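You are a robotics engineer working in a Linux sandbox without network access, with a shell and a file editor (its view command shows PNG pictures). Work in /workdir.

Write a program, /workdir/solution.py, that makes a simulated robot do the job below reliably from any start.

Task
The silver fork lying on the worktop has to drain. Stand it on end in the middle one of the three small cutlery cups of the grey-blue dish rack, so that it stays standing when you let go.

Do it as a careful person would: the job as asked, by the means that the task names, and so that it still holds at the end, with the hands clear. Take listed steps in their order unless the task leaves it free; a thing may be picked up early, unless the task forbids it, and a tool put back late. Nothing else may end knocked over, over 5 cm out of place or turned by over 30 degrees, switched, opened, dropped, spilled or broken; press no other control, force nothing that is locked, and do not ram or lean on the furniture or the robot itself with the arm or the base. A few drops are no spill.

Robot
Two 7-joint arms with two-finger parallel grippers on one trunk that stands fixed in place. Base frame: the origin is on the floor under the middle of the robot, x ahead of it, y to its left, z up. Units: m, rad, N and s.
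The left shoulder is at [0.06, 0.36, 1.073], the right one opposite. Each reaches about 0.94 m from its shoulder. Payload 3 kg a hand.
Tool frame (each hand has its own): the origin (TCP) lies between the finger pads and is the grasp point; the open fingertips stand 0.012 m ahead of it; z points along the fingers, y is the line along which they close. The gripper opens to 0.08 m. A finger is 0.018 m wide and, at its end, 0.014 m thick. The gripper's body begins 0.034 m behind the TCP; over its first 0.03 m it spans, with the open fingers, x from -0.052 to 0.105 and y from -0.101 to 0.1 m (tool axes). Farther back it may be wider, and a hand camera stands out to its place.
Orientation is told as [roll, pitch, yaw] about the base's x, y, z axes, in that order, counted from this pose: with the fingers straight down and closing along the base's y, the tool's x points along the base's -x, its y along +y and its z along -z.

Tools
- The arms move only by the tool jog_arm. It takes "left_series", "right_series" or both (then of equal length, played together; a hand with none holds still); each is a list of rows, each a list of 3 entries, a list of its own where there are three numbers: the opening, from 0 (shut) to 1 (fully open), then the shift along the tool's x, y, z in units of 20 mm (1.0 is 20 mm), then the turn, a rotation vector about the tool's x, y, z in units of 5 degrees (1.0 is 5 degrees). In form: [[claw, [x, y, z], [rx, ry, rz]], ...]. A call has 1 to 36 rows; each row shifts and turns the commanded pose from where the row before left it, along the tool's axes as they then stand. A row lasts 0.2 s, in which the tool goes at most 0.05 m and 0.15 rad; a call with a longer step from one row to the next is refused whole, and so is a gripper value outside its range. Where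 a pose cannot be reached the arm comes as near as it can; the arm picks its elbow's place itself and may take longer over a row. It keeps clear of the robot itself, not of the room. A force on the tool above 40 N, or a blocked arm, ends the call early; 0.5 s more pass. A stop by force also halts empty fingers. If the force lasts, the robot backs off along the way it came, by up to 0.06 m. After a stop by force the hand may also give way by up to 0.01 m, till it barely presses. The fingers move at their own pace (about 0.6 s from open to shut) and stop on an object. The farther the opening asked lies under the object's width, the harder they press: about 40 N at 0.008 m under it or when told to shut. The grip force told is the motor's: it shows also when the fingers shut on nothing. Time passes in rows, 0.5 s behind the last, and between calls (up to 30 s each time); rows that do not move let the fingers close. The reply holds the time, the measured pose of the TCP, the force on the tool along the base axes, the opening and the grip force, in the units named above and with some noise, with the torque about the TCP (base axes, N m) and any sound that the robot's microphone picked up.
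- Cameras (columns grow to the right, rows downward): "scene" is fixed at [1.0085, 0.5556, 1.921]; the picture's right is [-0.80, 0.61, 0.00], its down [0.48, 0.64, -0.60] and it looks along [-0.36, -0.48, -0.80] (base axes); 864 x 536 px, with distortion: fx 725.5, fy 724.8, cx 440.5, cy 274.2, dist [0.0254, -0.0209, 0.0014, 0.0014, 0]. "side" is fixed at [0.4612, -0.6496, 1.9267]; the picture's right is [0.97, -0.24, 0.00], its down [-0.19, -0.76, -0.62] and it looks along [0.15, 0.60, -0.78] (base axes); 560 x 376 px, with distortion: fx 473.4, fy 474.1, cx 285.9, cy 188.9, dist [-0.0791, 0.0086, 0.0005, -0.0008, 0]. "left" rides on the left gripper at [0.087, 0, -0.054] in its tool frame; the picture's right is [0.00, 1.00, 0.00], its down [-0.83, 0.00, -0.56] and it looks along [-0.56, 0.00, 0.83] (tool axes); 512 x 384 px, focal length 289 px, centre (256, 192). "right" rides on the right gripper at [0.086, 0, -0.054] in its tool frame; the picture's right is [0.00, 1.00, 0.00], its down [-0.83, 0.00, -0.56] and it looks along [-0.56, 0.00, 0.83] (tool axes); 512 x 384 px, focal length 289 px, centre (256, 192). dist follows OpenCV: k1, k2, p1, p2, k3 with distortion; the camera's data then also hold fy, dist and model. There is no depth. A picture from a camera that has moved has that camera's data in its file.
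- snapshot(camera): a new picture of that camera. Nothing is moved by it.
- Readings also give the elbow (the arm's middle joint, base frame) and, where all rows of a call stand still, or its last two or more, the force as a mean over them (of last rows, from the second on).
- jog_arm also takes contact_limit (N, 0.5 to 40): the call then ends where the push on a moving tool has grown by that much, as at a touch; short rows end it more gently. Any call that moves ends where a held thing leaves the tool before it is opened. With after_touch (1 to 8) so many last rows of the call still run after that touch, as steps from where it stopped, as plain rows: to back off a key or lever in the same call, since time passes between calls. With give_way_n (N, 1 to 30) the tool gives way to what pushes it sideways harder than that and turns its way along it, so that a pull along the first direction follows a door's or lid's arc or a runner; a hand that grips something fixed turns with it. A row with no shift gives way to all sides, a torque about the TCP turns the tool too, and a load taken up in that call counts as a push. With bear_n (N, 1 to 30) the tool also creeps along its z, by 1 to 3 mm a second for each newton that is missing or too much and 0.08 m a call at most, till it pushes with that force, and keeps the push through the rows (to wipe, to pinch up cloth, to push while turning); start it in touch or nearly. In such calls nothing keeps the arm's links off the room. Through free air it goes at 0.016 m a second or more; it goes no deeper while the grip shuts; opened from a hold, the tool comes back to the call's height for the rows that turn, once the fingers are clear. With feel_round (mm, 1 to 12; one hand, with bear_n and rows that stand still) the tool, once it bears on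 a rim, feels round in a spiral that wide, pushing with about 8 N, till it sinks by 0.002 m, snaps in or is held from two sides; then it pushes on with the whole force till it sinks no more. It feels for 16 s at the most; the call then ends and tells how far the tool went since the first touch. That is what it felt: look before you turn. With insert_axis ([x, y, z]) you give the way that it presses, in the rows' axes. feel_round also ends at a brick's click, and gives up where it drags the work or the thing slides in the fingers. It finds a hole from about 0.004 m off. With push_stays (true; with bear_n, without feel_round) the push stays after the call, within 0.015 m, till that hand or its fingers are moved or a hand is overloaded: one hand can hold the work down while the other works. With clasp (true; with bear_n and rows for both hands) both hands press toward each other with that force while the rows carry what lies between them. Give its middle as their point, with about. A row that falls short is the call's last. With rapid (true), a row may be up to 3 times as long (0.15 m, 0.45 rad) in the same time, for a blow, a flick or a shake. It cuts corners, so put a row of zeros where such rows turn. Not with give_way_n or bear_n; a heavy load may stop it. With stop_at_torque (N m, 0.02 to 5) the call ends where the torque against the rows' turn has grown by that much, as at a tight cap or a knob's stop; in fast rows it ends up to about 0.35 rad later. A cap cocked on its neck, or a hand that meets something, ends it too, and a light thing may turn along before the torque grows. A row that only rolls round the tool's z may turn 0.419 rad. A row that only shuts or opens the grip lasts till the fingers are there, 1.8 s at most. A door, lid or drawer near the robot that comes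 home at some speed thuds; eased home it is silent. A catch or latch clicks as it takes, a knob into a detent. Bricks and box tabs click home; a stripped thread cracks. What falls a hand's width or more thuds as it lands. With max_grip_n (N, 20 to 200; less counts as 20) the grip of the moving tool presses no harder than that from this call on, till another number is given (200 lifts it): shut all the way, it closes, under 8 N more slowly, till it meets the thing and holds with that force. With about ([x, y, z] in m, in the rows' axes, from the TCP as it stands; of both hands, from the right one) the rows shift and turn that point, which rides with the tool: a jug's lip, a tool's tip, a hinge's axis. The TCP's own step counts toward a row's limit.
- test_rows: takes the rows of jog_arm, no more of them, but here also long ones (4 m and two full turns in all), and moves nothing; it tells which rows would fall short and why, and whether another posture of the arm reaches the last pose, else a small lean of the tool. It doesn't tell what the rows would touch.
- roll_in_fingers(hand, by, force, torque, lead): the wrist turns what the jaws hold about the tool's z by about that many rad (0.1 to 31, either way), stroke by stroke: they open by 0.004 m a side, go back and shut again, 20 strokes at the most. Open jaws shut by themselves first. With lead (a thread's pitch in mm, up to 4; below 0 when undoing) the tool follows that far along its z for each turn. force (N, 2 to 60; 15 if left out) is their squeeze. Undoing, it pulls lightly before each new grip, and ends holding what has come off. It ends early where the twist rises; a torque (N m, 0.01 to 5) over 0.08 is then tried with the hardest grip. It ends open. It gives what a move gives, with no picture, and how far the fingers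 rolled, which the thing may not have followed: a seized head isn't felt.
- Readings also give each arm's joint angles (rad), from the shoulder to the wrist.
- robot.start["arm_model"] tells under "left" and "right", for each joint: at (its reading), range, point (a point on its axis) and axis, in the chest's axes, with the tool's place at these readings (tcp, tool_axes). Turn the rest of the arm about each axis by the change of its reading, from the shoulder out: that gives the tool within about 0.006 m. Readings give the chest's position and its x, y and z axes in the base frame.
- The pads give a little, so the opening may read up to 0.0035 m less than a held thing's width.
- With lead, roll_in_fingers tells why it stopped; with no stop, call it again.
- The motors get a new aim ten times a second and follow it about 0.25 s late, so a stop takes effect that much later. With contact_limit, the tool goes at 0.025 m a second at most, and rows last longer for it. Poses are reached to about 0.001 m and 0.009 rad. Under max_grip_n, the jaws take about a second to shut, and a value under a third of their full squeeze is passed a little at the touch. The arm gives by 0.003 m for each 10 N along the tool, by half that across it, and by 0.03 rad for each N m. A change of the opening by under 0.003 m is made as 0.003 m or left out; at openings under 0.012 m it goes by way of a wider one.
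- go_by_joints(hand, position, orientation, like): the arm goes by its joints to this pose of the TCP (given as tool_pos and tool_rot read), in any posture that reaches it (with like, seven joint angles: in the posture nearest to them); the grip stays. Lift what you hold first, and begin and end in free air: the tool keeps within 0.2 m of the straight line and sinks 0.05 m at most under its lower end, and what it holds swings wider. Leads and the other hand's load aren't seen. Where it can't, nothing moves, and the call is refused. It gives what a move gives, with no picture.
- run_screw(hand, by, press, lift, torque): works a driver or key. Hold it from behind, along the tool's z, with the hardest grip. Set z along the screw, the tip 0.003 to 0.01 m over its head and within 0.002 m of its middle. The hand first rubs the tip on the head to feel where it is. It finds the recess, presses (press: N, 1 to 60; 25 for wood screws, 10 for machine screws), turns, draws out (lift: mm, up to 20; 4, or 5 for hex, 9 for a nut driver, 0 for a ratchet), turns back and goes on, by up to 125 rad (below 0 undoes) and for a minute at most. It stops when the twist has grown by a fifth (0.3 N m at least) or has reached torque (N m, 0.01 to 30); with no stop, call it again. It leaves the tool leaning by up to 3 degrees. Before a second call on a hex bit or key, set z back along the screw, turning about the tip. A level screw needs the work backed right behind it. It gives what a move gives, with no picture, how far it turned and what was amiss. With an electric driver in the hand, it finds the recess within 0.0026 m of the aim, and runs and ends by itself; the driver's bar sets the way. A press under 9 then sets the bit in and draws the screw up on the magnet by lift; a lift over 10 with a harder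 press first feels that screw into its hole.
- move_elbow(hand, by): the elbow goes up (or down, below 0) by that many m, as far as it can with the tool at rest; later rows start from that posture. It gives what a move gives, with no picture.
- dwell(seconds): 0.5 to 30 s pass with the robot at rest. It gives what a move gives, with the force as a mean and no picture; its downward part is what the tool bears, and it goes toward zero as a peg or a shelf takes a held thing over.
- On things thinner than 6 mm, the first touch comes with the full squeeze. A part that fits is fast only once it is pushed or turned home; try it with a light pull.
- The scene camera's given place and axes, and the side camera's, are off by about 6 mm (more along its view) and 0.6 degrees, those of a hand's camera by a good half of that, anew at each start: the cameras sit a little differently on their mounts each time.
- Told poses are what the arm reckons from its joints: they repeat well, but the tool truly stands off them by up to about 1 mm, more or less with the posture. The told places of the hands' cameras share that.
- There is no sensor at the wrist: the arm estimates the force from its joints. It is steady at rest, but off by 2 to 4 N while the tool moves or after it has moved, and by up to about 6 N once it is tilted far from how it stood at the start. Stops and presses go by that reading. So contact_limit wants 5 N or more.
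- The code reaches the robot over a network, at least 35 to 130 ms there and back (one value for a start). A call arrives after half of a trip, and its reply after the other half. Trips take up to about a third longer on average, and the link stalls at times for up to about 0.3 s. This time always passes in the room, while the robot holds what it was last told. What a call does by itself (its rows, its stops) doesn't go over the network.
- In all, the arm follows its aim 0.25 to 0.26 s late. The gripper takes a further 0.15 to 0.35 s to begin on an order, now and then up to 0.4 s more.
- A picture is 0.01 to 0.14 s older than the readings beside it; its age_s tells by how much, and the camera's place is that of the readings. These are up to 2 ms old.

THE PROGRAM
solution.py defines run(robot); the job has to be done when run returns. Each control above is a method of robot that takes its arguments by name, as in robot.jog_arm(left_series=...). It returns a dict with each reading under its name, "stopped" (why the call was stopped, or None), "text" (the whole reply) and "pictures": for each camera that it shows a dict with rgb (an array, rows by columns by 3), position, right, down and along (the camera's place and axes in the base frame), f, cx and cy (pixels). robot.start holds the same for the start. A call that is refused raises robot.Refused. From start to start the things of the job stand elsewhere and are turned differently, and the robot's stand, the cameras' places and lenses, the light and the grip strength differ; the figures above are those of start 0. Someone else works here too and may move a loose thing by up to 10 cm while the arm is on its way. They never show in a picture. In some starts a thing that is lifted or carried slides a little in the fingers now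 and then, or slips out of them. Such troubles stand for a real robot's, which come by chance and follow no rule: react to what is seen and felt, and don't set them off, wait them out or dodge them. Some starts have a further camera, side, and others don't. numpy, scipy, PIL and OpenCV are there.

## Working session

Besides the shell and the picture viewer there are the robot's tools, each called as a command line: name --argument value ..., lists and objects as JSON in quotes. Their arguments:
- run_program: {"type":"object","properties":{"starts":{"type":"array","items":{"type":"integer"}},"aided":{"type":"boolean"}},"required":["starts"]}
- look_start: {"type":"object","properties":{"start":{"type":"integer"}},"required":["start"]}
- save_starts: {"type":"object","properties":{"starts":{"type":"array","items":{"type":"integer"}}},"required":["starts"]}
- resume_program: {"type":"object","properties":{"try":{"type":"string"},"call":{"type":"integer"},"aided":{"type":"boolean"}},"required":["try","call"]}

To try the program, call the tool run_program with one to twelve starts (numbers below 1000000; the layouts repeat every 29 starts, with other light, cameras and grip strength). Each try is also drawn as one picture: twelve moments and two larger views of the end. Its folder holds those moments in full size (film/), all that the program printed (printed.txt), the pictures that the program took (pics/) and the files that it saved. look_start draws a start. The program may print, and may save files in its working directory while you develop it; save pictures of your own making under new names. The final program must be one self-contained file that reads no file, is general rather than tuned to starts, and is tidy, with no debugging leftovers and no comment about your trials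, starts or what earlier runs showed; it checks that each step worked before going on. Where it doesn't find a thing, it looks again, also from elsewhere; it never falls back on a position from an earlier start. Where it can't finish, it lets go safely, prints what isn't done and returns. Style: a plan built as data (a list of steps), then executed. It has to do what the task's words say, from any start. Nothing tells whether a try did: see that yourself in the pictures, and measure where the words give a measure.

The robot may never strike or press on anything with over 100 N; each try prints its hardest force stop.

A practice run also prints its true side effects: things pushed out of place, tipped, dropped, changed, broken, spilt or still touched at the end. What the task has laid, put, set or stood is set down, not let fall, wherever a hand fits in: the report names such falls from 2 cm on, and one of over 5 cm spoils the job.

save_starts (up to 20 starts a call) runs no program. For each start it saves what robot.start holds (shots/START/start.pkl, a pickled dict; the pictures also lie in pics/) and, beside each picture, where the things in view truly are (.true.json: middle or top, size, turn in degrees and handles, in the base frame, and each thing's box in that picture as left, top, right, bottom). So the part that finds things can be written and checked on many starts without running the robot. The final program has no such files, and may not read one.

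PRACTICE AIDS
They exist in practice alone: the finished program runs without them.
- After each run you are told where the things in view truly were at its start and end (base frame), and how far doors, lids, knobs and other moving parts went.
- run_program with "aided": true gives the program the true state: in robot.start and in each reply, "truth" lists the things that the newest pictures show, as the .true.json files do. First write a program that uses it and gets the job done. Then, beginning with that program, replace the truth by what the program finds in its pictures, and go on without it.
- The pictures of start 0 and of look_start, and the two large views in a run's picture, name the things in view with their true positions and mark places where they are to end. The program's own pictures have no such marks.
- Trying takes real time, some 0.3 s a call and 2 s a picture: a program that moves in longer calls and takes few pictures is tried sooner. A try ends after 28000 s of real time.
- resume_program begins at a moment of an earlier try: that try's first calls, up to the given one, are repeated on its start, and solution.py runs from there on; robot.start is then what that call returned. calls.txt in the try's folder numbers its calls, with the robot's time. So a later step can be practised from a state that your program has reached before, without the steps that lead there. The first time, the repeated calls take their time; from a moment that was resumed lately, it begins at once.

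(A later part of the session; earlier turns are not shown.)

```bash
cd /workdir; ls; md5sum solution.py final_v2.py; wc -l p*.py; cat runs/027_start144/printed.txt | head -60; head -80 runs/027_start144/calls.txt
```

```text
bak
base.py
dev_cycle.py
dev_drag.py
dev_drag2.py
dev_drop.py
dev_flip.py
dev_flip2.py
dev_log.py
dev_resume.py
dev_truth.py
dev_x.py
dr.py
ds.py
dv.sh
e90.py
e91.py
e92.py
e93.py
e94.py
e95.py
e96.py
e97.py
ed.py
ev.py
final_v1.py
final_v2.py
fw.py
geo.py
kin.py
lay.py
mk.sh
mont.py
o1.txt
o2.txt
o3.txt
p0_head.py
p1_vision.py
p2_motion.py
p3_plan.py
p4_job.py
pics
pp.py
runs
sh.py
shots
sl.py
solution.py
start0
summ.py
t1.py
t10.py
t11.py
t12.py
t13.py
t14.py
t15.py
t16.py
t17.py
t18.py
t19.py
t2.py
t20.py
t21.py
t22.py
t23.py
t24.py
t25.py
t26.py
t27.py
t28.py
t29.py
t3.py
t30.py
t31.py
t32.py
t33.py
t4.py
t5.py
t6.py
t7.py
t8.py
t9.py
v
8537c17c3ae93bf8c933bb0f95fdd155  solution.py
8537c17c3ae93bf8c933bb0f95fdd155  final_v2.py
  106 p0_head.py
  308 p1_vision.py
  195 p2_motion.py
  239 p3_plan.py
  327 p4_job.py
    8 pp.py
 1183 total
Setback: the fork is no longer where it lay.
Setback: the fork slipped out of the fingers.
Setback: the fork slipped out of the fingers.
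Setback: the fork is no longer where it lay.
Setback: the fork is no longer where it lay.
Setback: the fork is no longer where it lay.
Setback: the fork is no longer where it lay.
Setback: the fork is no longer where it lay.
Setback: the fork is no longer where it lay.
Setback: the fork is no longer where it lay.
Setback: the fork is no longer where it lay.
Setback: the fork is no longer where it lay.
Setback: the fork is no longer where it lay.
Setback: the fork is no longer where it lay.
Setback: the fork is no longer where it lay.
Setback: the fork is no longer where it lay.
Setback: the fork is no longer where it lay.
Setback: the fork is no longer where it lay.
Setback: the fork is no longer where it lay.
Setback: the fork is no longer where it lay.
Setback: the fork is no longer where it lay.
Setback: the fork is no longer where it lay.
Setback: the fork is no longer where it lay.
Not done: the fork is not seen standing in the middle cup.
1 1.8 s jog_arm
2 3.3 s go_by_joints
3 3.4 s snapshot
4 6.6 s go_by_joints
5 8.4 s go_by_joints
6 9.5 s go_by_joints
7 9.6 s snapshot
8 11.3 s go_by_joints
9 11.3 s snapshot
10 19.7 s jog_arm
11 21.1 s go_by_joints
12 22.6 s go_by_joints
13 22.6 s snapshot
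14 24.9 s jog_arm
15 25.0 s snapshot
16 26.9 s go_by_joints
17 28.3 s go_by_joints
18 28.4 s snapshot
19 38.8 s jog_arm
20 40.3 s go_by_joints
21 41.8 s go_by_joints
22 41.9 s snapshot
23 45.0 s jog_arm
24 45.1 s snapshot
25 46.9 s jog_arm
26 49.6 s jog_arm
27 50.3 s jog_arm
28 50.4 s snapshot
29 52.6 s jog_arm
30 53.8 s jog_arm
31 53.9 s snapshot
32 57.2 s go_by_joints
33 58.8 s jog_arm
34 60.8 s jog_arm
35 60.8 s snapshot
36 62.8 s go_by_joints
37 64.3 s go_by_joints
38 64.4 s snapshot
39 72.4 s jog_arm
40 73.8 s go_by_joints
41 75.3 s go_by_joints
42 75.4 s snapshot
43 78.6 s jog_arm
44 78.7 s snapshot
45 80.5 s jog_arm
46 82.9 s jog_arm
47 83.6 s jog_arm
48 83.7 s snapshot
49 86.0 s jog_arm
50 87.1 s jog_arm
51 87.2 s snapshot
52 90.5 s go_by_joints
53 92.0 s jog_arm
54 93.8 s jog_arm
55 93.9 s snapshot
56 95.8 s go_by_joints
57 97.3 s go_by_joints
58 97.3 s snapshot
59 109.8 s go_by_joints
60 109.9 s snapshot
61 122.8 s jog_arm
62 124.5 s go_by_joints
63 126.2 s go_by_joints
64 126.3 s snapshot
65 128.7 s jog_arm
66 128.7 s snapshot
67 130.8 s go_by_joints
68 132.5 s go_by_joints
69 132.6 s snapshot
70 146.2 s go_by_joints
71 146.2 s snapshot
72 158.5 s jog_arm
73 160.2 s go_by_joints
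74 161.9 s go_by_joints
75 161.9 s snapshot
76 164.6 s jog_arm
77 164.6 s snapshot
78 166.7 s go_by_joints
79 168.4 s go_by_joints
80 168.4 s snapshot
```

```bash
cd /workdir; cat p0_head.py p1_vision.py
```

```text
"""Stand the fork on end in the middle cutlery cup of the dish rack.

The hand cameras find the rack, the toaster, the spoon and the fork by matching
their outlines to the pictures. From what is seen a plan is built, as a list of
steps, and then executed. A fork that lies badly is first drawn aside or turned on
the worktop. When a step's check fails, the robot looks again and plans anew.
"""
import copy
import itertools
from collections import namedtuple

import cv2
import numpy as np
from scipy.spatial.transform import Rotation

X, Y, Z = np.eye(3)
FINGERS_DOWN = np.diag([-1.0, 1.0, -1.0])
WORKTOP = 0.90                  # height of a worktop; the fingers feel for it before each grasp
RACK_HEIGHT = 0.088
CUP_DEPTH = 0.085
LABEL_HEIGHT = 0.105            # of the middle of the yellow label on the toaster
HANDS = ("left", "right")
CAMERA_MOUNT = np.array([0.0866, 0.0, -0.053])
FULL_OPENING = 0.08
EMPTY = 0.0025                  # shut fingers that read less than this hold nothing
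SURE = 0.41                     # the score from which a match counts as the fork
ROUNDS = 24                     # of looking, planning and doing, at the most
SEARCHES = 4                    # rounds in a row that may end with the fork not found

# Looks for a hand camera, tried in turn: its place, its bearing and its dip.
RACK_LOOKS = (((0.52, 0.20, 1.28), 0, 56), ((0.47, 0.10, 1.30), 0, 56),
              ((0.50, 0.32, 1.30), 0, 56), ((0.58, 0.18, 1.33), 0, 56))
# The places of these are told from the middle cup.
CUP_LOOKS = (((-0.13, 0.23, 0.19), -60, 28), ((-0.04, 0.24, 0.20), -80, 30))
TOASTER_LOOKS = (((-0.20, -0.33, 0.26), 0, 44), ((-0.16, -0.38, 0.20), -10, 40))
FORK_LOOKS = (((-0.11, -0.31, 0.20), 0, 62), ((-0.10, -0.42, 0.22), 35, 56),
              ((-0.01, -0.27, 0.18), 0, 56), ((-0.10, -0.22, 0.22), -35, 60))
# And of these from the fork, before they are turned to a bearing.
CLOSE_LOOKS = (((-0.09, 0, 0.18), 62), ((-0.15, 0, 0.16), 46), ((-0.21, 0, 0.15), 36))
# Where the things beside the rack are sought, from the middle cup: x from, to and y from, to.
CUTLERY_AREA = (-0.09, 0.29, -0.62, -0.175)
TOASTER_AREA = (0.05, 0.33, -0.70, -0.20)

# Shapes of the cutlery lying face up, in mm: place along it, half width, height.
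FORK_SHAPE = np.array([
    (-97.5, 0.5, 3.0), (-96, 3.2, 2.9), (-92, 5.3, 2.7), (-80, 5.4, 2.5), (-70, 5.2, 3.0),
    (-50, 4.7, 5.5), (-30, 3.9, 8.5), (-10, 2.9, 10.5), (10, 2.2, 12.0), (18, 3.0, 11.7),
    (25, 6.0, 10.2), (32, 9.0, 7.8), (40, 11.7, 4.7), (47, 12.5, 3.0), (58, 12.2, 2.0),
    (68, 11.8, 4.0), (78, 11.4, 9.0), (88, 11.0, 16.0), (97, 10.7, 21.5)]) / 1000
SPOON_SHAPE = np.array([
    (-94.5, 0.5, 3.0), (-92, 4.0, 3.0), (-86, 6.0, 3.0), (-60, 5.7, 6.0), (-30, 4.7, 11.0),
    (0, 3.4, 16.0), (20, 2.5, 17.0), (34, 2.6, 15.0), (39, 4.0, 14.0), (44, 11.0, 13.0),
    (52, 16.5, 13.0), (65, 19.5, 13.0), (78, 17.0, 13.0), (88, 11.5, 13.0),
    (94.5, 4.0, 13.0)]) / 1000


class Setback(Exception):
    """A step did not work; the robot has to look again and plan anew."""


# ---------------------------------------------------------------- geometry

def turn(axis, degrees):
    return Rotation.from_rotvec(np.radians(degrees) * np.asarray(axis, float)).as_matrix()


def frame(position=(0, 0, 0), axes=np.eye(3)):
    pose = np.eye(4)
    pose[:3, :3], pose[:3, 3] = axes, position
    return pose


def shifted(pose, by):
    return frame(by) @ pose


def carry(pose, points):
    """Points given in a pose's own axes (or in those of many poses), in the outer frame."""
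    return np.asarray(points) @ np.swapaxes(pose[..., :3, :3], -1, -2) + pose[..., None, :3, 3]


def heading(pose):
    return np.degrees(np.arctan2(pose[1, 0], pose[0, 0]))


def footing(pose):
    """The level pose on the worktop that lies under a pose and heads the same way."""
    return frame((*pose[:2, 3], WORKTOP), turn(Z, heading(pose)))


def gap_between(first, second):
    """The distance (m) and the angle (degrees) between two poses."""
    angle = Rotation.from_matrix(first[:3, :3].T @ second[:3, :3]).magnitude()
    return np.linalg.norm(first[:3, 3] - second[:3, 3]), np.degrees(angle)


def spine(shape, along):
    """Points on the middle line of a piece of cutlery."""
    along = np.asarray(along, float)
    return np.stack([along, 0 * along, np.interp(along, shape[:, 0], shape[:, 2])], -1)


def half_width(shape, along):
    return np.interp(along, shape[:, 0], shape[:, 1])


# ---------------------------------------------------------------- vision

# Short pieces of line that a picture should show (weight above 0) or not show (below 0).
Outline = namedtuple("Outline", "points tangents weights")
Match = namedtuple("Match", "score pose")

# The edges of a fully open finger that its hand's camera sees, in mm in the tool frame.
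FINGER_EDGES = (
    ((9, 40, 2.4), (9, 40, -4.7), (9, 48.9, -4.7), (9, 48.9, 10.3)),
    ((9, 40, 10.3), (9, 53.7, 10.3), (9, 53.9, -4.7), (9.5, 62.1, -15)),
    ((9, 40, -4.7), (-9, 40, -4.7), (-9, 48.5, -4.7), (-9.5, 52.2, -13.2)),
    ((9.5, 56.3, -18.6), (9, 47.6, -5.2), (-9, 48.5, -4.7)))
# The corners of a shut finger's tip and of its shank, with a little to spare.
FINGER_PARTS = [np.array([(x, y, z) for x in (-10, 10) for y, z in section]) / 1000 for section in (
    ((-1, 12), (15, 12), (15, -5), (-1, -5)), ((7, -4), (15, -4), (30, -26), (18, -26)))]
# A thing's outline stops fitting when it is slid this far lengthwise; mere long edges fit on.
ASIDE = (-0.07, -0.05, -0.03, 0.03, 0.05, 0.07)


def outline(strokes, spacing):
    """An outline from (polyline, weight) pairs."""
    points, tangents, weights = [], [], []
    for line, weight in strokes:
        run = np.r_[0, np.cumsum(np.linalg.norm(np.diff(line, axis=0), axis=1))]
        marks = np.linspace(0, run[-1], max(2, round(run[-1] / spacing) + 1))
        ends = np.stack([np.interp(marks, run, column) for column in np.transpose(line)], -1)
        steps = np.diff(ends, axis=0)
        lengths = np.linalg.norm(steps, axis=1)
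        points.append(ends[:-1] + steps / 2)
        tangents.append(steps / lengths[:, None])
        weights.append(weight * lengths)
    weights = np.concatenate(weights)
    return Outline(np.vstack(points), np.vstack(tangents), weights / weights[weights > 0].sum())


def cutlery_strokes(shape, halo, across=Y):
    """Both sides of a piece of cutlery, with a band free of edges around it."""
    middle, half = spine(shape, shape[:, 0]), shape[:, 1:2]
    strokes = []
    for sign in (-1, 1):
        strokes.append((middle + sign * half * Y, 1.0))
        strokes.append((middle + sign * (half + halo) * across, -0.6))
        for end, out in ((2, -X), (-1, X)):
            beyond = middle[end] + sign * half[end] * Y + out * 0.01
            strokes.append((np.array([beyond, beyond + out * 0.015]), -0.6))
    return strokes


def fork_outline(side, spacing=0.002, halo=0.005):
    """The outline of the fork as it lies on one of its sides."""
    strokes = cutlery_strokes(FORK_SHAPE, halo, side[1, :3])
    along = np.linspace(0.052, 0.097, 6)
    for sign in (-1, 1):
        for root, tip in ((0.0018, 0.0023), (0.0054, 0.0043), (0.0090, 0.0088)):
            offset = sign * np.linspace(root, tip, len(along))[:, None] * Y
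            strokes.append((spine(FORK_SHAPE, along) + offset, 0.6))
    for gap in (-0.0072, 0, 0.0072):
        strokes.append((spine(FORK_SHAPE, 0.0512) + np.outer((gap - 0.0015, gap + 0.0015), Y), 1.5))
    return outline([(carry(side, line), weight) for line, weight in strokes], spacing)


def rounded_box(near, far, right, left, radius):
    corners = ((far - radius, left - radius), (near + radius, left - radius),
               (near + radius, right + radius), (far - radius, right + radius))
    line = [(x + radius * np.cos(angle), y + radius * np.sin(angle), 0)
            for quarter, (x, y) in enumerate(corners)
            for angle in (quarter + np.linspace(0, 1, 5)) * np.pi / 2]
    return np.array(line + line[:1])


def rack_outline(spacing):
    """The rim of the rack's near end, about the middle of the middle cup's mouth."""
    strokes = [(rounded_box(-0.0235, 0.0235, right, left, 0.013), 1.0)
               for right, left in ((-0.133, -0.048), (-0.035, 0.035), (0.050, 0.138))]
    strokes.append((rounded_box(-0.036, 0.12, -0.151, 0.158, 0.028)[4:16][1:-1], 0.6))
    strokes.append((rounded_box(0.032, 0.12, -0.132, 0.141, 0.022)[4:16][1:-1], 0.6))
    return outline(strokes, spacing)


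def edge_field(rgb, valid, blur):
    """For each pixel, how clearly an edge runs there, with its doubled angle as a 2-vector."""
    logs = cv2.GaussianBlur(np.log(rgb.astype(np.float32) + 16), (0, 0), blur)
    tensor = 0
    for channel in (logs.mean(2), logs[..., 0] - logs[..., 2]):
        dx, dy = (cv2.Sobel(channel, cv2.CV_32F, *order) for order in ((1, 0), (0, 1)))
        energy = dx * dx + dy * dy
        grain = np.percentile(energy[valid], 40) + 1e-4
        tensor = tensor + np.dstack([dy * dy - dx * dx, -2 * dx * dy, energy]) / grain
    return (tensor[..., :2] / (tensor[..., 2:] + 30) * valid[..., None]).astype(np.float32)


class View:
    """A hand camera's picture; least is the share of an outline that a full score needs in it."""

    def __init__(self, picture, tool, mount=CAMERA_MOUNT, opening=None, least=0.75):
        self.rgb, self.least = np.asarray(picture["rgb"]), least
        self.eye = carry(tool, [mount])[0]
        self.axes = np.array([picture[name] for name in ("right", "down", "along")])
        self.focal = picture["f"]
        self.centre = np.array([picture["cx"], picture["cy"]]) - 0.5
        self.free = np.pad(np.ones(np.array(self.rgb.shape[:2]) - 6, np.uint8), 3)
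        for side in (Y, -Y) if opening is not None else ():
            for part in FINGER_PARTS:
                self.hide(carry(tool, part * (X + side + Z) + side * opening / 2))
        self.edges = edge_field(self.rgb, self.free > 0, 0.8)

    def hide(self, points):
        """Leave out what a convex body with these corners covers."""
        cv2.fillConvexPoly(self.free, cv2.convexHull(self.pixels(points).astype(np.int32)), 0)

    def without(self, blocks):
        """The same view, less what these boxes cover."""
        view = copy.copy(self)
        view.free = self.free.copy()
        for block in blocks:
            view.hide(corners(block))
        return view

    def pixels(self, points):
        local = (points - self.eye) @ self.axes.T
        depth = np.maximum(local[..., 2:], 1e-3)
        return (self.centre + self.focal * local[..., :2] / depth).astype(np.float32)

    def shows(self, pixels):
        return cv2.remap(self.free, pixels, None, cv2.INTER_NEAREST) > 0

    def scores(self, shape, poses, blur=0.0):
        """How well the picture shows an outline at each of these poses, from about 0 to 1."""
        field = cv2.GaussianBlur(self.edges, (0, 0), blur) if blur else self.edges
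        at = self.pixels(carry(poses, shape.points))
        run = self.pixels(carry(poses, shape.points + 0.001 * shape.tangents)) - at
        angle = 2 * np.arctan2(run[..., 1], run[..., 0])
        found = cv2.remap(field, at, None, cv2.INTER_LINEAR)
        agreement = found[..., 0] * np.cos(angle) + found[..., 1] * np.sin(angle)
        agreement = np.where(shape.weights < 0, np.maximum(agreement, 0), agreement)
        seen = self.shows(at) * shape.weights
        return (agreement * seen).sum(-1) / np.maximum(np.maximum(seen, 0).sum(-1), self.least)

    def share(self, shape, pose):
        """How much of an outline lies in the open part of the picture."""
        return self.shows(self.pixels(carry(pose[None], shape.points)))[0] @ shape.weights.clip(0)


def search(view, shape, height, area, headings, count):
    """The most likely poses of a level outline within an area (x from, x to, y from, y to)."""
    cell, pad, bins, layer = 0.002, 90, 12, 0.0045
    xs, ys = (np.arange(low - pad * cell, high + pad * cell, cell / 2)
              for low, high in (area[:2], area[2:]))
    levels = np.round((shape.points[:, 2] - shape.points[:, 2].min()) / layer).astype(int)
    maps = {}
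    for level in set(levels):
        z = height + shape.points[levels == level, 2].mean()
        plane = np.stack(np.broadcast_arrays(xs[None], ys[:, None], z), -1)
        at = view.pixels(plane)
        flat = cv2.remap(view.rgb, at, None, cv2.INTER_LINEAR, borderMode=cv2.BORDER_REPLICATE)
        field = cv2.GaussianBlur(edge_field(flat, view.shows(at), 1.0), (0, 0), 1.2)[::2, ::2]
        for k in range(bins):
            angle = 2 * np.pi * k / bins
            maps[level, k] = field @ np.float32([np.cos(angle), np.sin(angle)])
    rows, columns = (n - 2 * pad for n in field.shape[:2])
    top, top_heading = np.full((rows, columns), -1.0), np.zeros((rows, columns))
    for degrees in headings:
        axes = turn(Z, degrees)
        offsets = np.round(shape.points @ axes.T / cell).astype(int) + pad
        tangents = shape.tangents @ axes.T
        slots = np.round(np.arctan2(tangents[:, 1], tangents[:, 0]) / np.pi * bins).astype(int)
        total = np.zeros((rows, columns), np.float32)
        for (i, j, _), level, k, weight in zip(offsets, levels, slots % bins, shape.weights):
            total = cv2.scaleAdd(maps[level, k][j:j + rows, i:i + columns], weight, total)
        total -= np.mean([cv2.warpAffine(total, np.c_[np.eye(2), run / cell * axes[:2, 0]],
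                                         (columns, rows)) for run in ASIDE], 0)
        top_heading[total > top] = degrees
        top = np.maximum(top, total)
    poses = []
    for _ in range(count):
        j, i = np.unravel_index(top.argmax(), top.shape)
        poses.append(frame((xs[2 * (i + pad)], ys[2 * (j + pad)], height),
                           turn(Z, top_heading[j, i])))
        apart = cell * np.hypot(*np.ogrid[-j:rows - j, -i:columns - i])
        alike = np.cos(np.radians(top_heading - top_heading[j, i])) > 0.98
        top[apart < np.where(alike, 0.05, 0.009)] = -1
    return poses


def displaced(pose, moves, pivot):
    """A pose moved by each row of moves: a shift and a rotation vector in its own axes."""
    steps = np.tile(np.eye(4), (len(moves), 1, 1))
    steps[:, :3, :3] = Rotation.from_rotvec(moves[:, 3:]).as_matrix()
    steps[:, :3, 3] = moves[:, :3] + pivot - steps[:, :3, :3] @ pivot
    return pose @ steps


def refine(views, shape, pose, spread, pivot=np.zeros(3), blurs=(2.5, 1.5, 1.0, 0.7, 0.5, 0, 0, 0)):
    """The best match near a pose; spread tells how far off each of its six freedoms may be."""
    random = np.random.default_rng(0)
    spread = np.asarray(spread, float)
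    mean, root = np.zeros(6), np.eye(6)
    for blur in blurs:
        draws = np.vstack([mean, mean + random.normal(size=(400, 6)) @ root.T])
        poses = displaced(pose, draws * spread, pivot)
        scores = np.mean([view.scores(shape, poses, blur) for view in views], 0)
        order = np.argsort(0.004 * (draws[:, spread > 0] ** 2).sum(1) - scores)
        mean = draws[order[0]]
        elite = draws[order[:30]] - mean
        root = np.linalg.cholesky(elite.T @ elite / len(elite) + 1e-4 * np.eye(6))
    return Match(scores[order[0]], poses[order[0]])


FORK = fork_outline(frame())
SPOON = outline(cutlery_strokes(SPOON_SHAPE, 0.005), 0.002)
ROUGH_SPOON = outline(cutlery_strokes(SPOON_SHAPE, 0.007), 0.008)
RACK, ROUGH_RACK = rack_outline(0.003), rack_outline(0.012)
LABEL = outline([(rounded_box(-0.027, 0.027, -0.06, 0.06, 0.001)[:, ::-1], 1.0)], 0.003)
FINGERS = outline([(np.array(edge) * (1, sign, 1) / 1000, 1.0)
                   for edge in FINGER_EDGES for sign in (-1, 1)], 0.0015)
LEVEL_SPREAD = (0.003, 0.003, 0, 0, 0, 0.03)
# The ways in which the fork can lie: face up, face down, and on either edge.
FLAT = (frame(), frame((0, 0, 0.0132), turn(Y, -5.2) @ turn(X, 180)))
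ON_EDGE = tuple(frame((0, 0, 0.0102), turn(Y, -3) @ turn(X, roll)) for roll in (-102, 102))


def best(matches):
    return max(matches, key=lambda match: match.score)


def sweep(views, shape, pose, reach, counts, spread, pivot=np.zeros(3)):
    """The best match on a grid of moves, which reach so far in each freedom, refined."""
    grid = itertools.product(*(np.linspace(-far, far, n) for far, n in zip(reach, counts)))
    poses = displaced(pose, np.array(list(grid)), pivot)
    scores = np.mean([view.scores(shape, poses, 2.0) for view in views], 0)
    return refine(views, shape, poses[scores.argmax()], spread, pivot)


def camera_mount(picture, tool):
    """Where a hand's camera sits in its tool frame, as its own open fingers show it."""
    match = sweep([View(picture, tool)], FINGERS, tool, (0.012,) * 3 + (0,) * 3,
                  (17, 17, 17, 1, 1, 1), (0.001,) * 3 + (0,) * 3)
    return CAMERA_MOUNT - (np.linalg.inv(tool) @ match.pose)[:3, 3] * (match.score > 0.45)


def match_rack(view):
    guesses = search(view, ROUGH_RACK, WORKTOP + RACK_HEIGHT, (0.5, 0.95, -0.1, 0.45),
                     range(-30, 31, 2), 3)
    return best(refine([view], RACK, guess, LEVEL_SPREAD) for guess in guesses)


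def follow_rack(view, rack):
    """The rack, near where it was."""
    return sweep([view], RACK, rack, (0.012, 0.012, 0, 0, 0, 0.04), (9, 9, 1, 1, 1, 5),
                 LEVEL_SPREAD)


def match_toaster(view, area):
    """The toaster's place, told by the middle of the yellow label on its front."""
    xs, ys = np.arange(area[0], area[1], 0.003), np.arange(area[2], area[3], 0.003)
    plane = np.stack(np.broadcast_arrays(xs[None], ys[:, None], WORKTOP + LABEL_HEIGHT), -1)
    at = view.pixels(plane)
    red, green, blue = cv2.split(cv2.remap(view.rgb, at, None, cv2.INTER_LINEAR) + np.float32(8))
    yellow = cv2.blur(np.log(np.minimum(red, 1.15 * green) / blue) * view.shows(at), (11, 35))
    guess = frame(plane[np.unravel_index(yellow.argmax(), yellow.shape)])
    return sweep([view], LABEL, guess, (0.03, 0.03, 0, 0, 0, 0.1), (21, 21, 1, 1, 1, 5),
                 LEVEL_SPREAD)


def match_spoon(view, area):
    guesses = search(view, ROUGH_SPOON, WORKTOP, area, range(0, 360, 3), 3)
    return best(refine([view], SPOON, guess, LEVEL_SPREAD) for guess in guesses)


def match_fork(view, area, sides):
    """The fork anywhere in an area, scored by how well it stands out and differs from a spoon."""
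    matches = []
    for side in sides:
        shape, rough = fork_outline(side), fork_outline(side, 0.008, 0.007)
        for guess in search(view, rough, WORKTOP, area, range(0, 360, 3), 4):
            score, pose = refine([view], shape, guess, LEVEL_SPREAD)
            aside = view.scores(shape, np.array([pose @ frame(run * X) for run in ASIDE]))
            rival = refine([view], SPOON, pose, (0.008, 0.002, 0, 0, 0, 0.03), blurs=(2, 1, 0))
            score -= aside.clip(0).mean() + max(0, rival.score - score)
            matches.append(Match(score, pose @ side))
    return best(matches)


def follow_lying(view, fork):
    """The fork on the worktop, near where it was."""
    side = np.linalg.inv(footing(fork)) @ fork
    score, pose = sweep([view], fork_outline(side), footing(fork), (0.018, 0.012, 0, 0, 0, 0.12),
                        (9, 17, 1, 1, 1, 13), (0.002, 0.001, 0, 0, 0, 0.015))
    return Match(score, pose @ side)


def follow_held(view, tool, in_hand):
    """The fork in the fingers, where it may have slid or swung."""
    pivot = spine(FORK_SHAPE, np.linalg.inv(in_hand)[0, 3])
    spread = (0.003, 0.001, 0.0015, 0.04, 0.04, 0.015)
    still = refine([view], FORK, tool @ in_hand, spread, pivot)
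    moved = sweep([view], FORK, tool @ in_hand, (0.024, 0, 0.003, 0, 0.6, 0.05),
                  (13, 1, 3, 1, 25, 5), spread, pivot)
    return moved if moved.score > still.score + 0.05 else still


def match_standing(views, upright):
    """The part above the rim of a fork that was let go upright in the cup and may lean now."""
    points, tangents, weights = fork_outline(frame(), halo=0.008)
    free = carry(upright, points)[:, 2] > WORKTOP + RACK_HEIGHT + 0.01
    shape = Outline(points[free], tangents[free], weights[free] / weights[free].clip(0).sum())
    return sweep(views, shape, upright, (0, 0.02, 0.012, 0, 0.42, 0.56), (1, 5, 3, 1, 29, 39),
                 (0.003, 0.003, 0.003, 0.2, 0.02, 0.02), spine(FORK_SHAPE, 0.097))
```

```bash
cd /workdir; cat p2_motion.py p3_plan.py
```

```text
# ---------------------------------------------------------------- arms and room

# A box with rounded upright edges.
Box = namedtuple("Box", "pose half rounding")

# The hand as rows of balls in its tool frame, in mm: from, to, radius.
HAND_ROWS = (
    ((0, -82, -55), (0, 82, -55), 23), ((0, -74, -83), (0, 74, -83), 32),
    ((9, -92, -44), (9, 92, -44), 12), ((-9, -92, -44), (-9, 92, -44), 12),
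    ((-38, 0, -51), (-38, 0, -64), 21), ((92, 0, -60), (92, 0, -60), 25),
    ((35, 0, -87), (70, 0, -72), 16), ((0, -60, -120), (0, 60, -115), 30),
    ((0, 0, -135), (0, 0, -250), 50))
RISES = (0, 0, 0.025, 0.05, 0.09, 0.14)     # heights of the arches that a route may take
RESTING = np.array([0.3, 0.3, 0.0, 1.7, 0.0, 1.1, 0.0])
SEEDS = np.array([np.r_[RESTING[:4], roll, bend, twist] for twist in (-3.0, -1.5, 0.0, 1.5)
                  for roll, bend in ((0.0, 1.1), (-1.2, 0.6))])


def box(pose, low, high, rounding=0.0):
    low, high = np.array(low), np.array(high)
    return Box(pose @ frame((low + high) / 2), (high - low) / 2, rounding)


def corners(block):
    return carry(block.pose, block.half * list(itertools.product((-1, 1), repeat=3)))


def ball_rows(rows):
    """Balls (x, y, z, radius), in m, that fill rows given in mm."""
    balls = []
    for first, last, radius in rows:
        count = 1 + int(np.ceil(np.linalg.norm(np.subtract(last, first)) / (1.2 * radius)))
        balls.append(np.c_[np.linspace(first, last, count), np.full(count, radius)])
    return np.vstack(balls) / 1000


def finger_balls(opening):
    side = 500 * opening
    return ball_rows([((0, sign * (side + 7), 4), (0, sign * (side + 16), -28), 11)
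                      for sign in (-1, 1)])


def fork_balls(pose):
    along = np.linspace(-0.092, 0.092, 13)
    return np.c_[carry(pose, spine(FORK_SHAPE, along)), half_width(FORK_SHAPE, along) + 0.002]


def placed(balls, poses):
    centres = carry(poses, balls[:, :3])
    return np.concatenate([centres, np.broadcast_to(balls[:, 3:], centres[..., :1].shape)], -1)


def clearance(balls, boxes):
    """The least gap between each set of balls and any of the boxes."""
    def outside(first, second):
        return (np.hypot(np.maximum(first, 0), np.maximum(second, 0))
                + np.minimum(np.maximum(first, second), 0))

    least = np.full(balls.shape[:-2], np.inf)
    for pose, half, rounding in boxes:
        excess = np.abs((balls[..., :3] - pose[:3, 3]) @ pose[:3, :3]) - half
        level = outside(excess[..., 0] + rounding, excess[..., 1] + rounding) - rounding
        least = np.minimum(least, (outside(level, excess[..., 2]) - balls[..., 3]).min(-1))
    return least


HAND_BALLS = ball_rows(HAND_ROWS)


class Arm:
    """The kinematics and the bulk of one arm; its methods take many postures at once."""

    def __init__(self, start, hand):
        model = start["arm_model"][hand]
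        chest = frame(start["chest position"], np.transpose(start["chest axes"]))
        self.zero = np.array(model["at"])
        self.low, self.high = np.transpose(model["range"])
        self.points = carry(chest, model["point"])
        self.axes = np.array(model["axis"]) @ chest[:3, :3].T
        self.tool = chest @ frame(model["tcp"], np.transpose(model["tool_axes"]))

    def forward(self, postures):
        """The tool's poses, and the places and axes of the joints."""
        chain = np.tile(np.eye(4), (len(postures), 1, 1))
        points, axes = [], []
        for angles, point, axis in zip((postures - self.zero).T, self.points, self.axes):
            points.append(chain[:, :3, :3] @ point + chain[:, :3, 3])
            axes.append(chain[:, :3, :3] @ axis)
            chain = displaced(chain, np.outer(angles, np.r_[0, 0, 0, axis]), point)
        return chain @ self.tool, np.stack(points, 1), np.stack(axes, 1)

    def strain(self, postures):
        """Where each joint stands in its range, from -1 to 1."""
        return (2 * postures - self.low - self.high) / (self.high - self.low)

    def solve(self, poses, postures, rounds=50):
        """Postures that reach the poses, found from these first guesses, and whether they do."""
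        for remaining in range(rounds, 0, -1):
            tools, points, axes = self.forward(postures)
            twist = Rotation.from_matrix(poses[..., :3, :3] @ tools[:, :3, :3].swapaxes(1, 2))
            error = np.c_[4 * (poses[..., :3, 3] - tools[:, :3, 3]), twist.as_rotvec()]
            columns = np.dstack([4 * np.cross(axes, tools[:, None, :3, 3] - points), axes])
            jacobian = columns.swapaxes(1, 2)
            strain = self.strain(postures)[..., None]
            ease = -(0.05 * strain + 0.3 * strain ** 7) * (remaining > 8)
            step = ease + columns @ np.linalg.solve(jacobian @ columns + 0.004 * np.eye(6),
                                                    error[..., None] - jacobian @ ease)
            step /= np.maximum(1, np.abs(step).max(1, keepdims=True) / 0.3)
            postures = np.clip(postures + step[..., 0], self.low + 0.12, self.high - 0.12)
        return postures, np.linalg.norm(error, axis=1) < 0.004

    def reach(self, poses, near):
        """For each pose, an easy posture close to the one given, and whether there is any."""
        seeds = np.vstack([near, SEEDS])
        postures, reached = self.solve(np.repeat(poses, len(seeds), 0),
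                                       np.tile(seeds, (len(poses), 1)))
        cost = (0.2 * np.linalg.norm(postures - near, axis=1) + 100 * ~reached
                + np.linalg.norm((postures - RESTING)[:, :5], axis=1)
                + 2 * np.sum(self.strain(postures) ** 8, 1) + 3 * (postures[:, 5] < 0.25))
        chosen = cost.reshape(-1, len(seeds)).argmin(1) + len(seeds) * np.arange(len(poses))
        return postures[chosen], reached[chosen]

    def bulk(self, postures):
        """The tool's poses, and balls that cover the hand without its fingers, and the forearm."""
        tools, points, _ = self.forward(postures)
        forearm = np.linspace(points[:, 3], points[:, 4], 6, axis=1)
        forearm = np.dstack([forearm, np.full(forearm.shape[:2], 0.08)])
        return tools, np.concatenate([placed(HAND_BALLS, tools), forearm], 1)


class Room:
    """What has been found so far, and the space that it takes."""

    def __init__(self):
        self.rack = self.toaster = self.spoon = self.fork = None
        self.sightings = []         # the fork's pose at each survey

    def area(self, bounds):
        """Bounds that are told from the middle cup, in the base frame."""
        return np.repeat(self.rack[:2, 3], 2) + bounds

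    def free_spot(self):
        """A spot on the worktop far enough beside the rack for the hand to turn round."""
        return np.r_[self.rack[:2, 3] + (0.03, -0.315), WORKTOP]

    def fixtures(self):
        """The worktop, the wall cupboards and the back, which is shunned till it has been seen."""
        if self.rack is None:
            return [box(frame(), (0, -2, 0), (2, 2, WORKTOP + 0.15))]
        foot = frame((*self.rack[:2, 3], WORKTOP))
        back = 0.15 if self.toaster is None else 0.34
        return [box(foot, (-0.13, -2, -1), (1, 2, 0)), box(foot, (0.15, -2, 0.47), (1, 2, 2)),
                box(foot, (back, -2, 0), (1, 2, 2))]

    def sink_rim(self):
        return box(footing(self.rack), (-0.064, -0.19, 0), (0.45, 0.2, 0.004))

    def things(self):
        shapes = ((self.rack, (-0.039, -0.153, -RACK_HEIGHT), (0.45, 0.163, 0), 0.028),
                  (self.toaster, (0, -0.215, -LABEL_HEIGHT), (0.162, 0.065, 0.085), 0.015),
                  (self.spoon, (-0.095, -0.007, 0), (0.04, 0.007, 0.018), 0.005),
                  (self.spoon, (0.035, -0.02, 0), (0.095, 0.02, 0.018), 0.015))
        return [box(*shape) for shape in shapes if shape[0] is not None]

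    def gaps(self, arm, postures, tips, touching=False):
        """The room left in each posture; tips are the balls of the fingers and their load."""
        tools, bulk = arm.bulk(postures)
        everything = self.things() + self.fixtures()
        return np.minimum(clearance(bulk, everything),
                          clearance(placed(tips, tools), self.things() if touching else everything))


def find_route(arm, room, first, last, tips, rises=RISES):
    """Postures that lead from the first to the last with room to spare, or None.

    Stops on the way keep the tool near the straight line, or on an arch over it.
    """
    ends = arm.forward(np.array([first, last]))[0][:, :3, 3]
    fewest = int(np.abs(last - first).max() / 1.0) + 1
    routes = []
    for number, rise in enumerate(rises):
        share = np.linspace(0, 1, fewest + min(2 * number, 3) + 1)[:, None]
        stops = first + share * (last - first)
        poses = arm.forward(stops)[0]
        poses[:, :3, 3] = ends[0] + share * (ends[1] - ends[0]) + rise * (Z - X / 4)
        stops[1:-1] = arm.solve(poses, stops, 14)[0][1:-1]
        path = np.linspace(stops[:-1], stops[1:], 14, axis=1).reshape(-1, 7)
        gaps = room.gaps(arm, path, tips)
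        if gaps.min() >= min(0.015, gaps[0] - 0.004, max(gaps[-1], 0.004) - 0.004):
            return stops[1:]
        routes.append((gaps.min(), stops[1:]))
    gap, stops = max(routes, key=lambda route: route[0])
    return stops if gap > 0.004 else None


# ---------------------------------------------------------------- planning

Step = namedtuple("Step", "action arguments", defaults=[()])

# Where along the fork the fingers take it, which end the hand's camera is over (1: the tines,
# -1: the handle), and by how many degrees the hand leans away from that end.
Grip = namedtuple("Grip", "along facing tilt")

HOVER = 0.07                    # height of the look before a grasp
LIFT = 0.035                    # height at which the fork is moved over the worktop
OVER_CUP = CUP_DEPTH + 0.025    # height of its tines over the cup's floor while it is aimed

SURVEY = [Step("open_to", (FULL_OPENING,)), Step("find_rack"), Step("find_toaster"),
          Step("find_cutlery")]
LEAVING = [Step("let_go"), Step("withdraw"), Step("check_standing")]


def face_up(fork):
    return fork[2, 2] > 0.5


def on_edge(fork):
    return abs(fork[2, 2]) < 0.5


def opening_for(grip):
    return 2 * half_width(FORK_SHAPE, grip.along) + 0.018


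def fingertip_level(axes):
    """The height of the TCP at which the fingertips touch the worktop."""
    return WORKTOP + 0.012 * abs(axes[2, 2]) + 0.009 * abs(axes[2, 0])


def tips_down(place, bearing, tilt):
    """The tool's pose with the fingertips on the worktop and the camera toward a bearing."""
    axes = turn(Z, bearing + 180) @ turn(Y, tilt) @ FINGERS_DOWN
    return frame((*place[:2], fingertip_level(axes)), axes)


def grasp_pose(fork, grip):
    place = carry(fork, spine(FORK_SHAPE, [grip.along]))[0]
    return tips_down(place, heading(fork) + 90 * (1 - grip.facing), grip.tilt)


def pressing_pose(fork, along, bearing, tilt):
    """The tool's pose at which the lowest edge of the shut fingertips lies on the fork."""
    point = carry(fork, spine(FORK_SHAPE, [along]))[0]
    point[2] += half_width(FORK_SHAPE, along) * abs(fork[2, 1])
    axes = tips_down(point, heading(fork) + bearing, tilt)[:3, :3]
    return frame(point - axes @ (-0.009 * np.sign(tilt), 0, 0.012), axes)


def standing_pose(rack, in_hand, bearing=5):
    """The tool's pose at which the held fork stands on its tines in the middle cup."""
    down = in_hand[:3, 0]
    across = Y - down[1] * down
    across /= np.linalg.norm(across)
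    axes = turn(Z, heading(rack) + bearing) @ np.array([np.cross(down, across), across, -down])
    low_part = carry(in_hand, spine(FORK_SHAPE, np.linspace(0.03, 0.097, 12))) @ axes.T
    middle = (low_part.min(0) + low_part.max(0)) / 2
    return frame(rack[:3, 3] - (*middle[:2], low_part[:, 2].min() + CUP_DEPTH), axes)


def standing_grips(fork):
    """Grips that leave enough of the fork free to reach the cup's floor, the best first."""
    if face_up(fork):
        return [Grip(along, 1, tilt) for along in (-0.03, -0.045) for tilt in (30, 35, 25)]
    return [Grip(along, 1, tilt) for along in (-0.045, -0.06) for tilt in (35, 30)]


def shifting_grips(fork):
    """Grips that will do to lay the fork elsewhere, the best first."""
    places = (-0.02, -0.035, -0.05, 0.08) if face_up(fork) else (0.055, 0.075, 0.04)
    return [Grip(along, facing, tilt)
            for along in places for tilt in (15, 0, 30, -15, 40) for facing in (1, -1)]


def room_to_work(arm, room, poses, openings, height=HOVER):
    """For poses on the worktop: the least gap on the way down to each, and the postures above."""
    gaps, upper = np.full(len(poses), -1.0), np.zeros((len(poses), 7))
    roomy = np.flatnonzero(clearance(placed(HAND_BALLS, poses), room.things()) > 0)
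    if len(roomy):
        upper[roomy], reached = arm.reach(shifted(poses[roomy], height * Z), RESTING)
        lower, follows = arm.solve(poses[roomy], upper[roomy], 20)
        for index, last in itertools.compress(zip(roomy, lower), reached & follows):
            if np.abs(upper[index] - last).max() < 0.6:
                gaps[index] = room.gaps(arm, np.linspace(upper[index], last, 4),
                                        finger_balls(openings[index]), touching=True).min()
    return gaps, upper


def room_for_grips(arm, room, choices):
    """The same for pairs of a fork's pose and a grip."""
    poses = np.reshape([grasp_pose(*choice) for choice in choices], (-1, 4, 4))
    return room_to_work(arm, room, poses, [opening_for(grip) for _, grip in choices])


def ranked(gaps):
    """The choices that leave the hand room, by that room and by their own order."""
    merit = np.minimum(gaps, 0.015) - np.linspace(0, 0.006, len(gaps))
    return [index for index in np.argsort(-merit) if gaps[index] > 0.004]


def picking_steps(grip, posture):
    return [Step("open_to", (opening_for(grip),)),
            Step("travel", ("right", posture)),
            Step("close_in", (grip, 0.02)),
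            Step("close_in", (grip, 0.006)),
            Step("feel_for_worktop"),
            Step("take_hold", (grip,)),
            Step("rise", (LIFT,)),
            Step("check_hold")]


def lifted(arm, room, grip, posture, height):
    """The posture in which the fork has been lifted, and the balls of the fingers and the fork."""
    grasp = grasp_pose(room.fork, grip)
    tips = np.vstack([finger_balls(0.01), fork_balls(np.linalg.inv(grasp) @ room.fork)])
    return arm.solve(shifted(grasp, height * Z), posture[None])[0][0], tips


def carrying_steps(arm, room, grip, posture):
    """Steps that bring the fork over the cup, if there is a way there and on down to its floor."""
    goal = standing_pose(room.rack, np.linalg.inv(grasp_pose(room.fork, grip)) @ room.fork)
    for more in range(3):
        first, tips = lifted(arm, room, grip, posture, (1 + more) * LIFT)
        over, reached = arm.reach(shifted(goal, OVER_CUP * Z)[None], first)
        if (reached[0] and arm.solve(goal, over)[1][0]
                and find_route(arm, room, first, over[0], tips) is not None):
            return [Step("rise", (LIFT,))] * more + [Step("carry_to_cup")]
    return None


def standing_plan(arm, room):
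    """Steps that take the fork as it lies and stand it in the cup, if the hand has the room."""
    grips = standing_grips(room.fork)
    gaps, postures = room_for_grips(arm, room, [(room.fork, grip) for grip in grips])
    for grip, gap, posture in zip(grips, gaps, postures):
        carrying = gap > 0.012 and carrying_steps(arm, room, grip, posture)
        if carrying:
            return [*picking_steps(grip, posture), *carrying, Step("aim_at_cup"),
                    Step("lower_into_cup"), *LEAVING]
    return None


def better_places(arm, room):
    """Poses of the fork on the free worktop; first those from which it can be stood up."""
    side = np.linalg.inv(footing(room.fork)) @ room.fork
    places = [frame(room.free_spot() + (x, y, 0), turn(Z, heading(room.fork) + degrees)) @ side
              for degrees in sorted(range(-180, 180, 20), key=abs)
              for x in (-0.01, 0.03) for y in (0.015, -0.015)]
    places = [place for place in places if clearance(fork_balls(place), room.things()) > 0.025]
    grip = standing_grips(room.fork)[0]
    gaps, postures = room_for_grips(arm, room, [(place, grip) for place in places])
    good = (gaps > gaps.max(initial=0.013) - 0.001) & (np.abs(arm.strain(postures)).max(1) < 0.8)
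    nearer = [place for place in places[:24] if gap_between(place, room.fork)[0] > 0.07]
    return list(itertools.compress(places, good)) + nearer


def shifting_plan(arm, room):
    """Steps that lay the fork where the hand has room to take it well, if it can be gripped."""
    grips, places = shifting_grips(room.fork), better_places(arm, room)
    gaps, postures = room_for_grips(arm, room, [(room.fork, grip) for grip in grips])
    for index in ranked(gaps)[:6] if places else ():
        grip = grips[index]
        first, tips = lifted(arm, room, grip, postures[index], LIFT)
        poses = np.array([grasp_pose(place, grip) for place in places])
        there, lasts = room_to_work(arm, room, poses, [opening_for(grip)] * len(poses), LIFT)
        for last in lasts[(there > 0.008) & (np.abs(lasts - first).max(1) < 3.3)][::2]:
            if find_route(arm, room, first, last, tips, RISES[:4]) is not None:
                return picking_steps(grip, postures[index]) + [
                    Step("travel", ("right", last, RISES[:4])), Step("lay_down"),
                    Step("let_go"), Step("lift_clear")]
    return None


def helpful_draws(room):
    """Free moves of the fork over the worktop, first those that make room for a grip.

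    A fork that lies on edge is tipped onto its back instead.
    """
    fork, things = room.fork, room.things()
    if on_edge(fork):
        return [-0.03 * fork[:3, 2] * (X + Y)]
    grasps = np.array([grasp_pose(fork, grip) for grip in shifting_grips(fork)])
    hand = np.vstack([HAND_BALLS, finger_balls(0.035)])
    draws = []
    for length, bearing in itertools.product((0.035, 0.07, 0.11), range(0, 360, 20)):
        way = turn(Z, bearing) @ X * length
        gaps = [clearance(fork_balls(shifted(fork, share * way)), things + [room.sink_rim()])
                for share in np.linspace(0, 1, 9)]
        if min(gaps) > min(gaps[0] - 0.001, 0.005):
            ease = clearance(placed(hand, shifted(grasps, way)), things).max()
            off = np.linalg.norm(fork[:3, 3] + way - room.free_spot())
            draws.append((min(ease, 0.015) - 0.1 * off, way))
    return [way for _, way in sorted(draws, key=lambda draw: -draw[0])]


def drawing_plan(arm, room):
    """Steps that put the shut fingers on the fork and draw it along the worktop."""
    places = (0.05,) if on_edge(room.fork) else (-0.05, -0.03, 0.04, -0.005, 0.07)
    touches = list(itertools.product(places, range(0, 360, 30), (15, 30, 0, 45)))
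    poses = np.array([pressing_pose(room.fork, *touch) for touch in touches])
    gaps, postures = room_to_work(arm, room, poses, [0] * len(poses))
    choices = ranked(gaps)[:24]
    for way in helpful_draws(room)[:12] if choices else ():
        there, lasts = room_to_work(arm, room, shifted(poses[choices], way), [0] * len(choices))
        for index, gap, last in zip(choices, there, lasts):
            if gap > 0.004 and np.abs(last - postures[index]).max() < 0.8:
                return [Step("open_to", (0,)), Step("travel", ("right", postures[index])),
                        Step("press_on", touches[index]), Step("draw", (way,)), Step("lift_clear")]
    return None


def handling_plan(arm, room):
    """The steps that stand the fork up, or else those that bring it to where that can be done.

    Another kind of plan comes first where two tries have left the fork as it lay.
    """
    planners = [drawing_plan]
    if not on_edge(room.fork):
        planners = [standing_plan, shifting_plan] + planners
    tries = sum(gap_between(pose, room.fork)[0] < 0.015 for pose in room.sightings[:-1])
    for planner in np.roll(planners, tries // 2):
        plan = planner(arm, room)
        if plan is not None:
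            return plan
    raise Setback("the hand has no room at the fork")


def clearing_plan(holding, at_cup):
    """The steps that leave the right hand empty and clear of everything after a setback."""
    if holding:
        return [Step("lift_clear"), Step("carry_back"), Step("lay_down"), Step("let_go"),
                Step("lift_clear")]
    return LEAVING if at_cup else [Step("let_go"), Step("lift_clear")]
```

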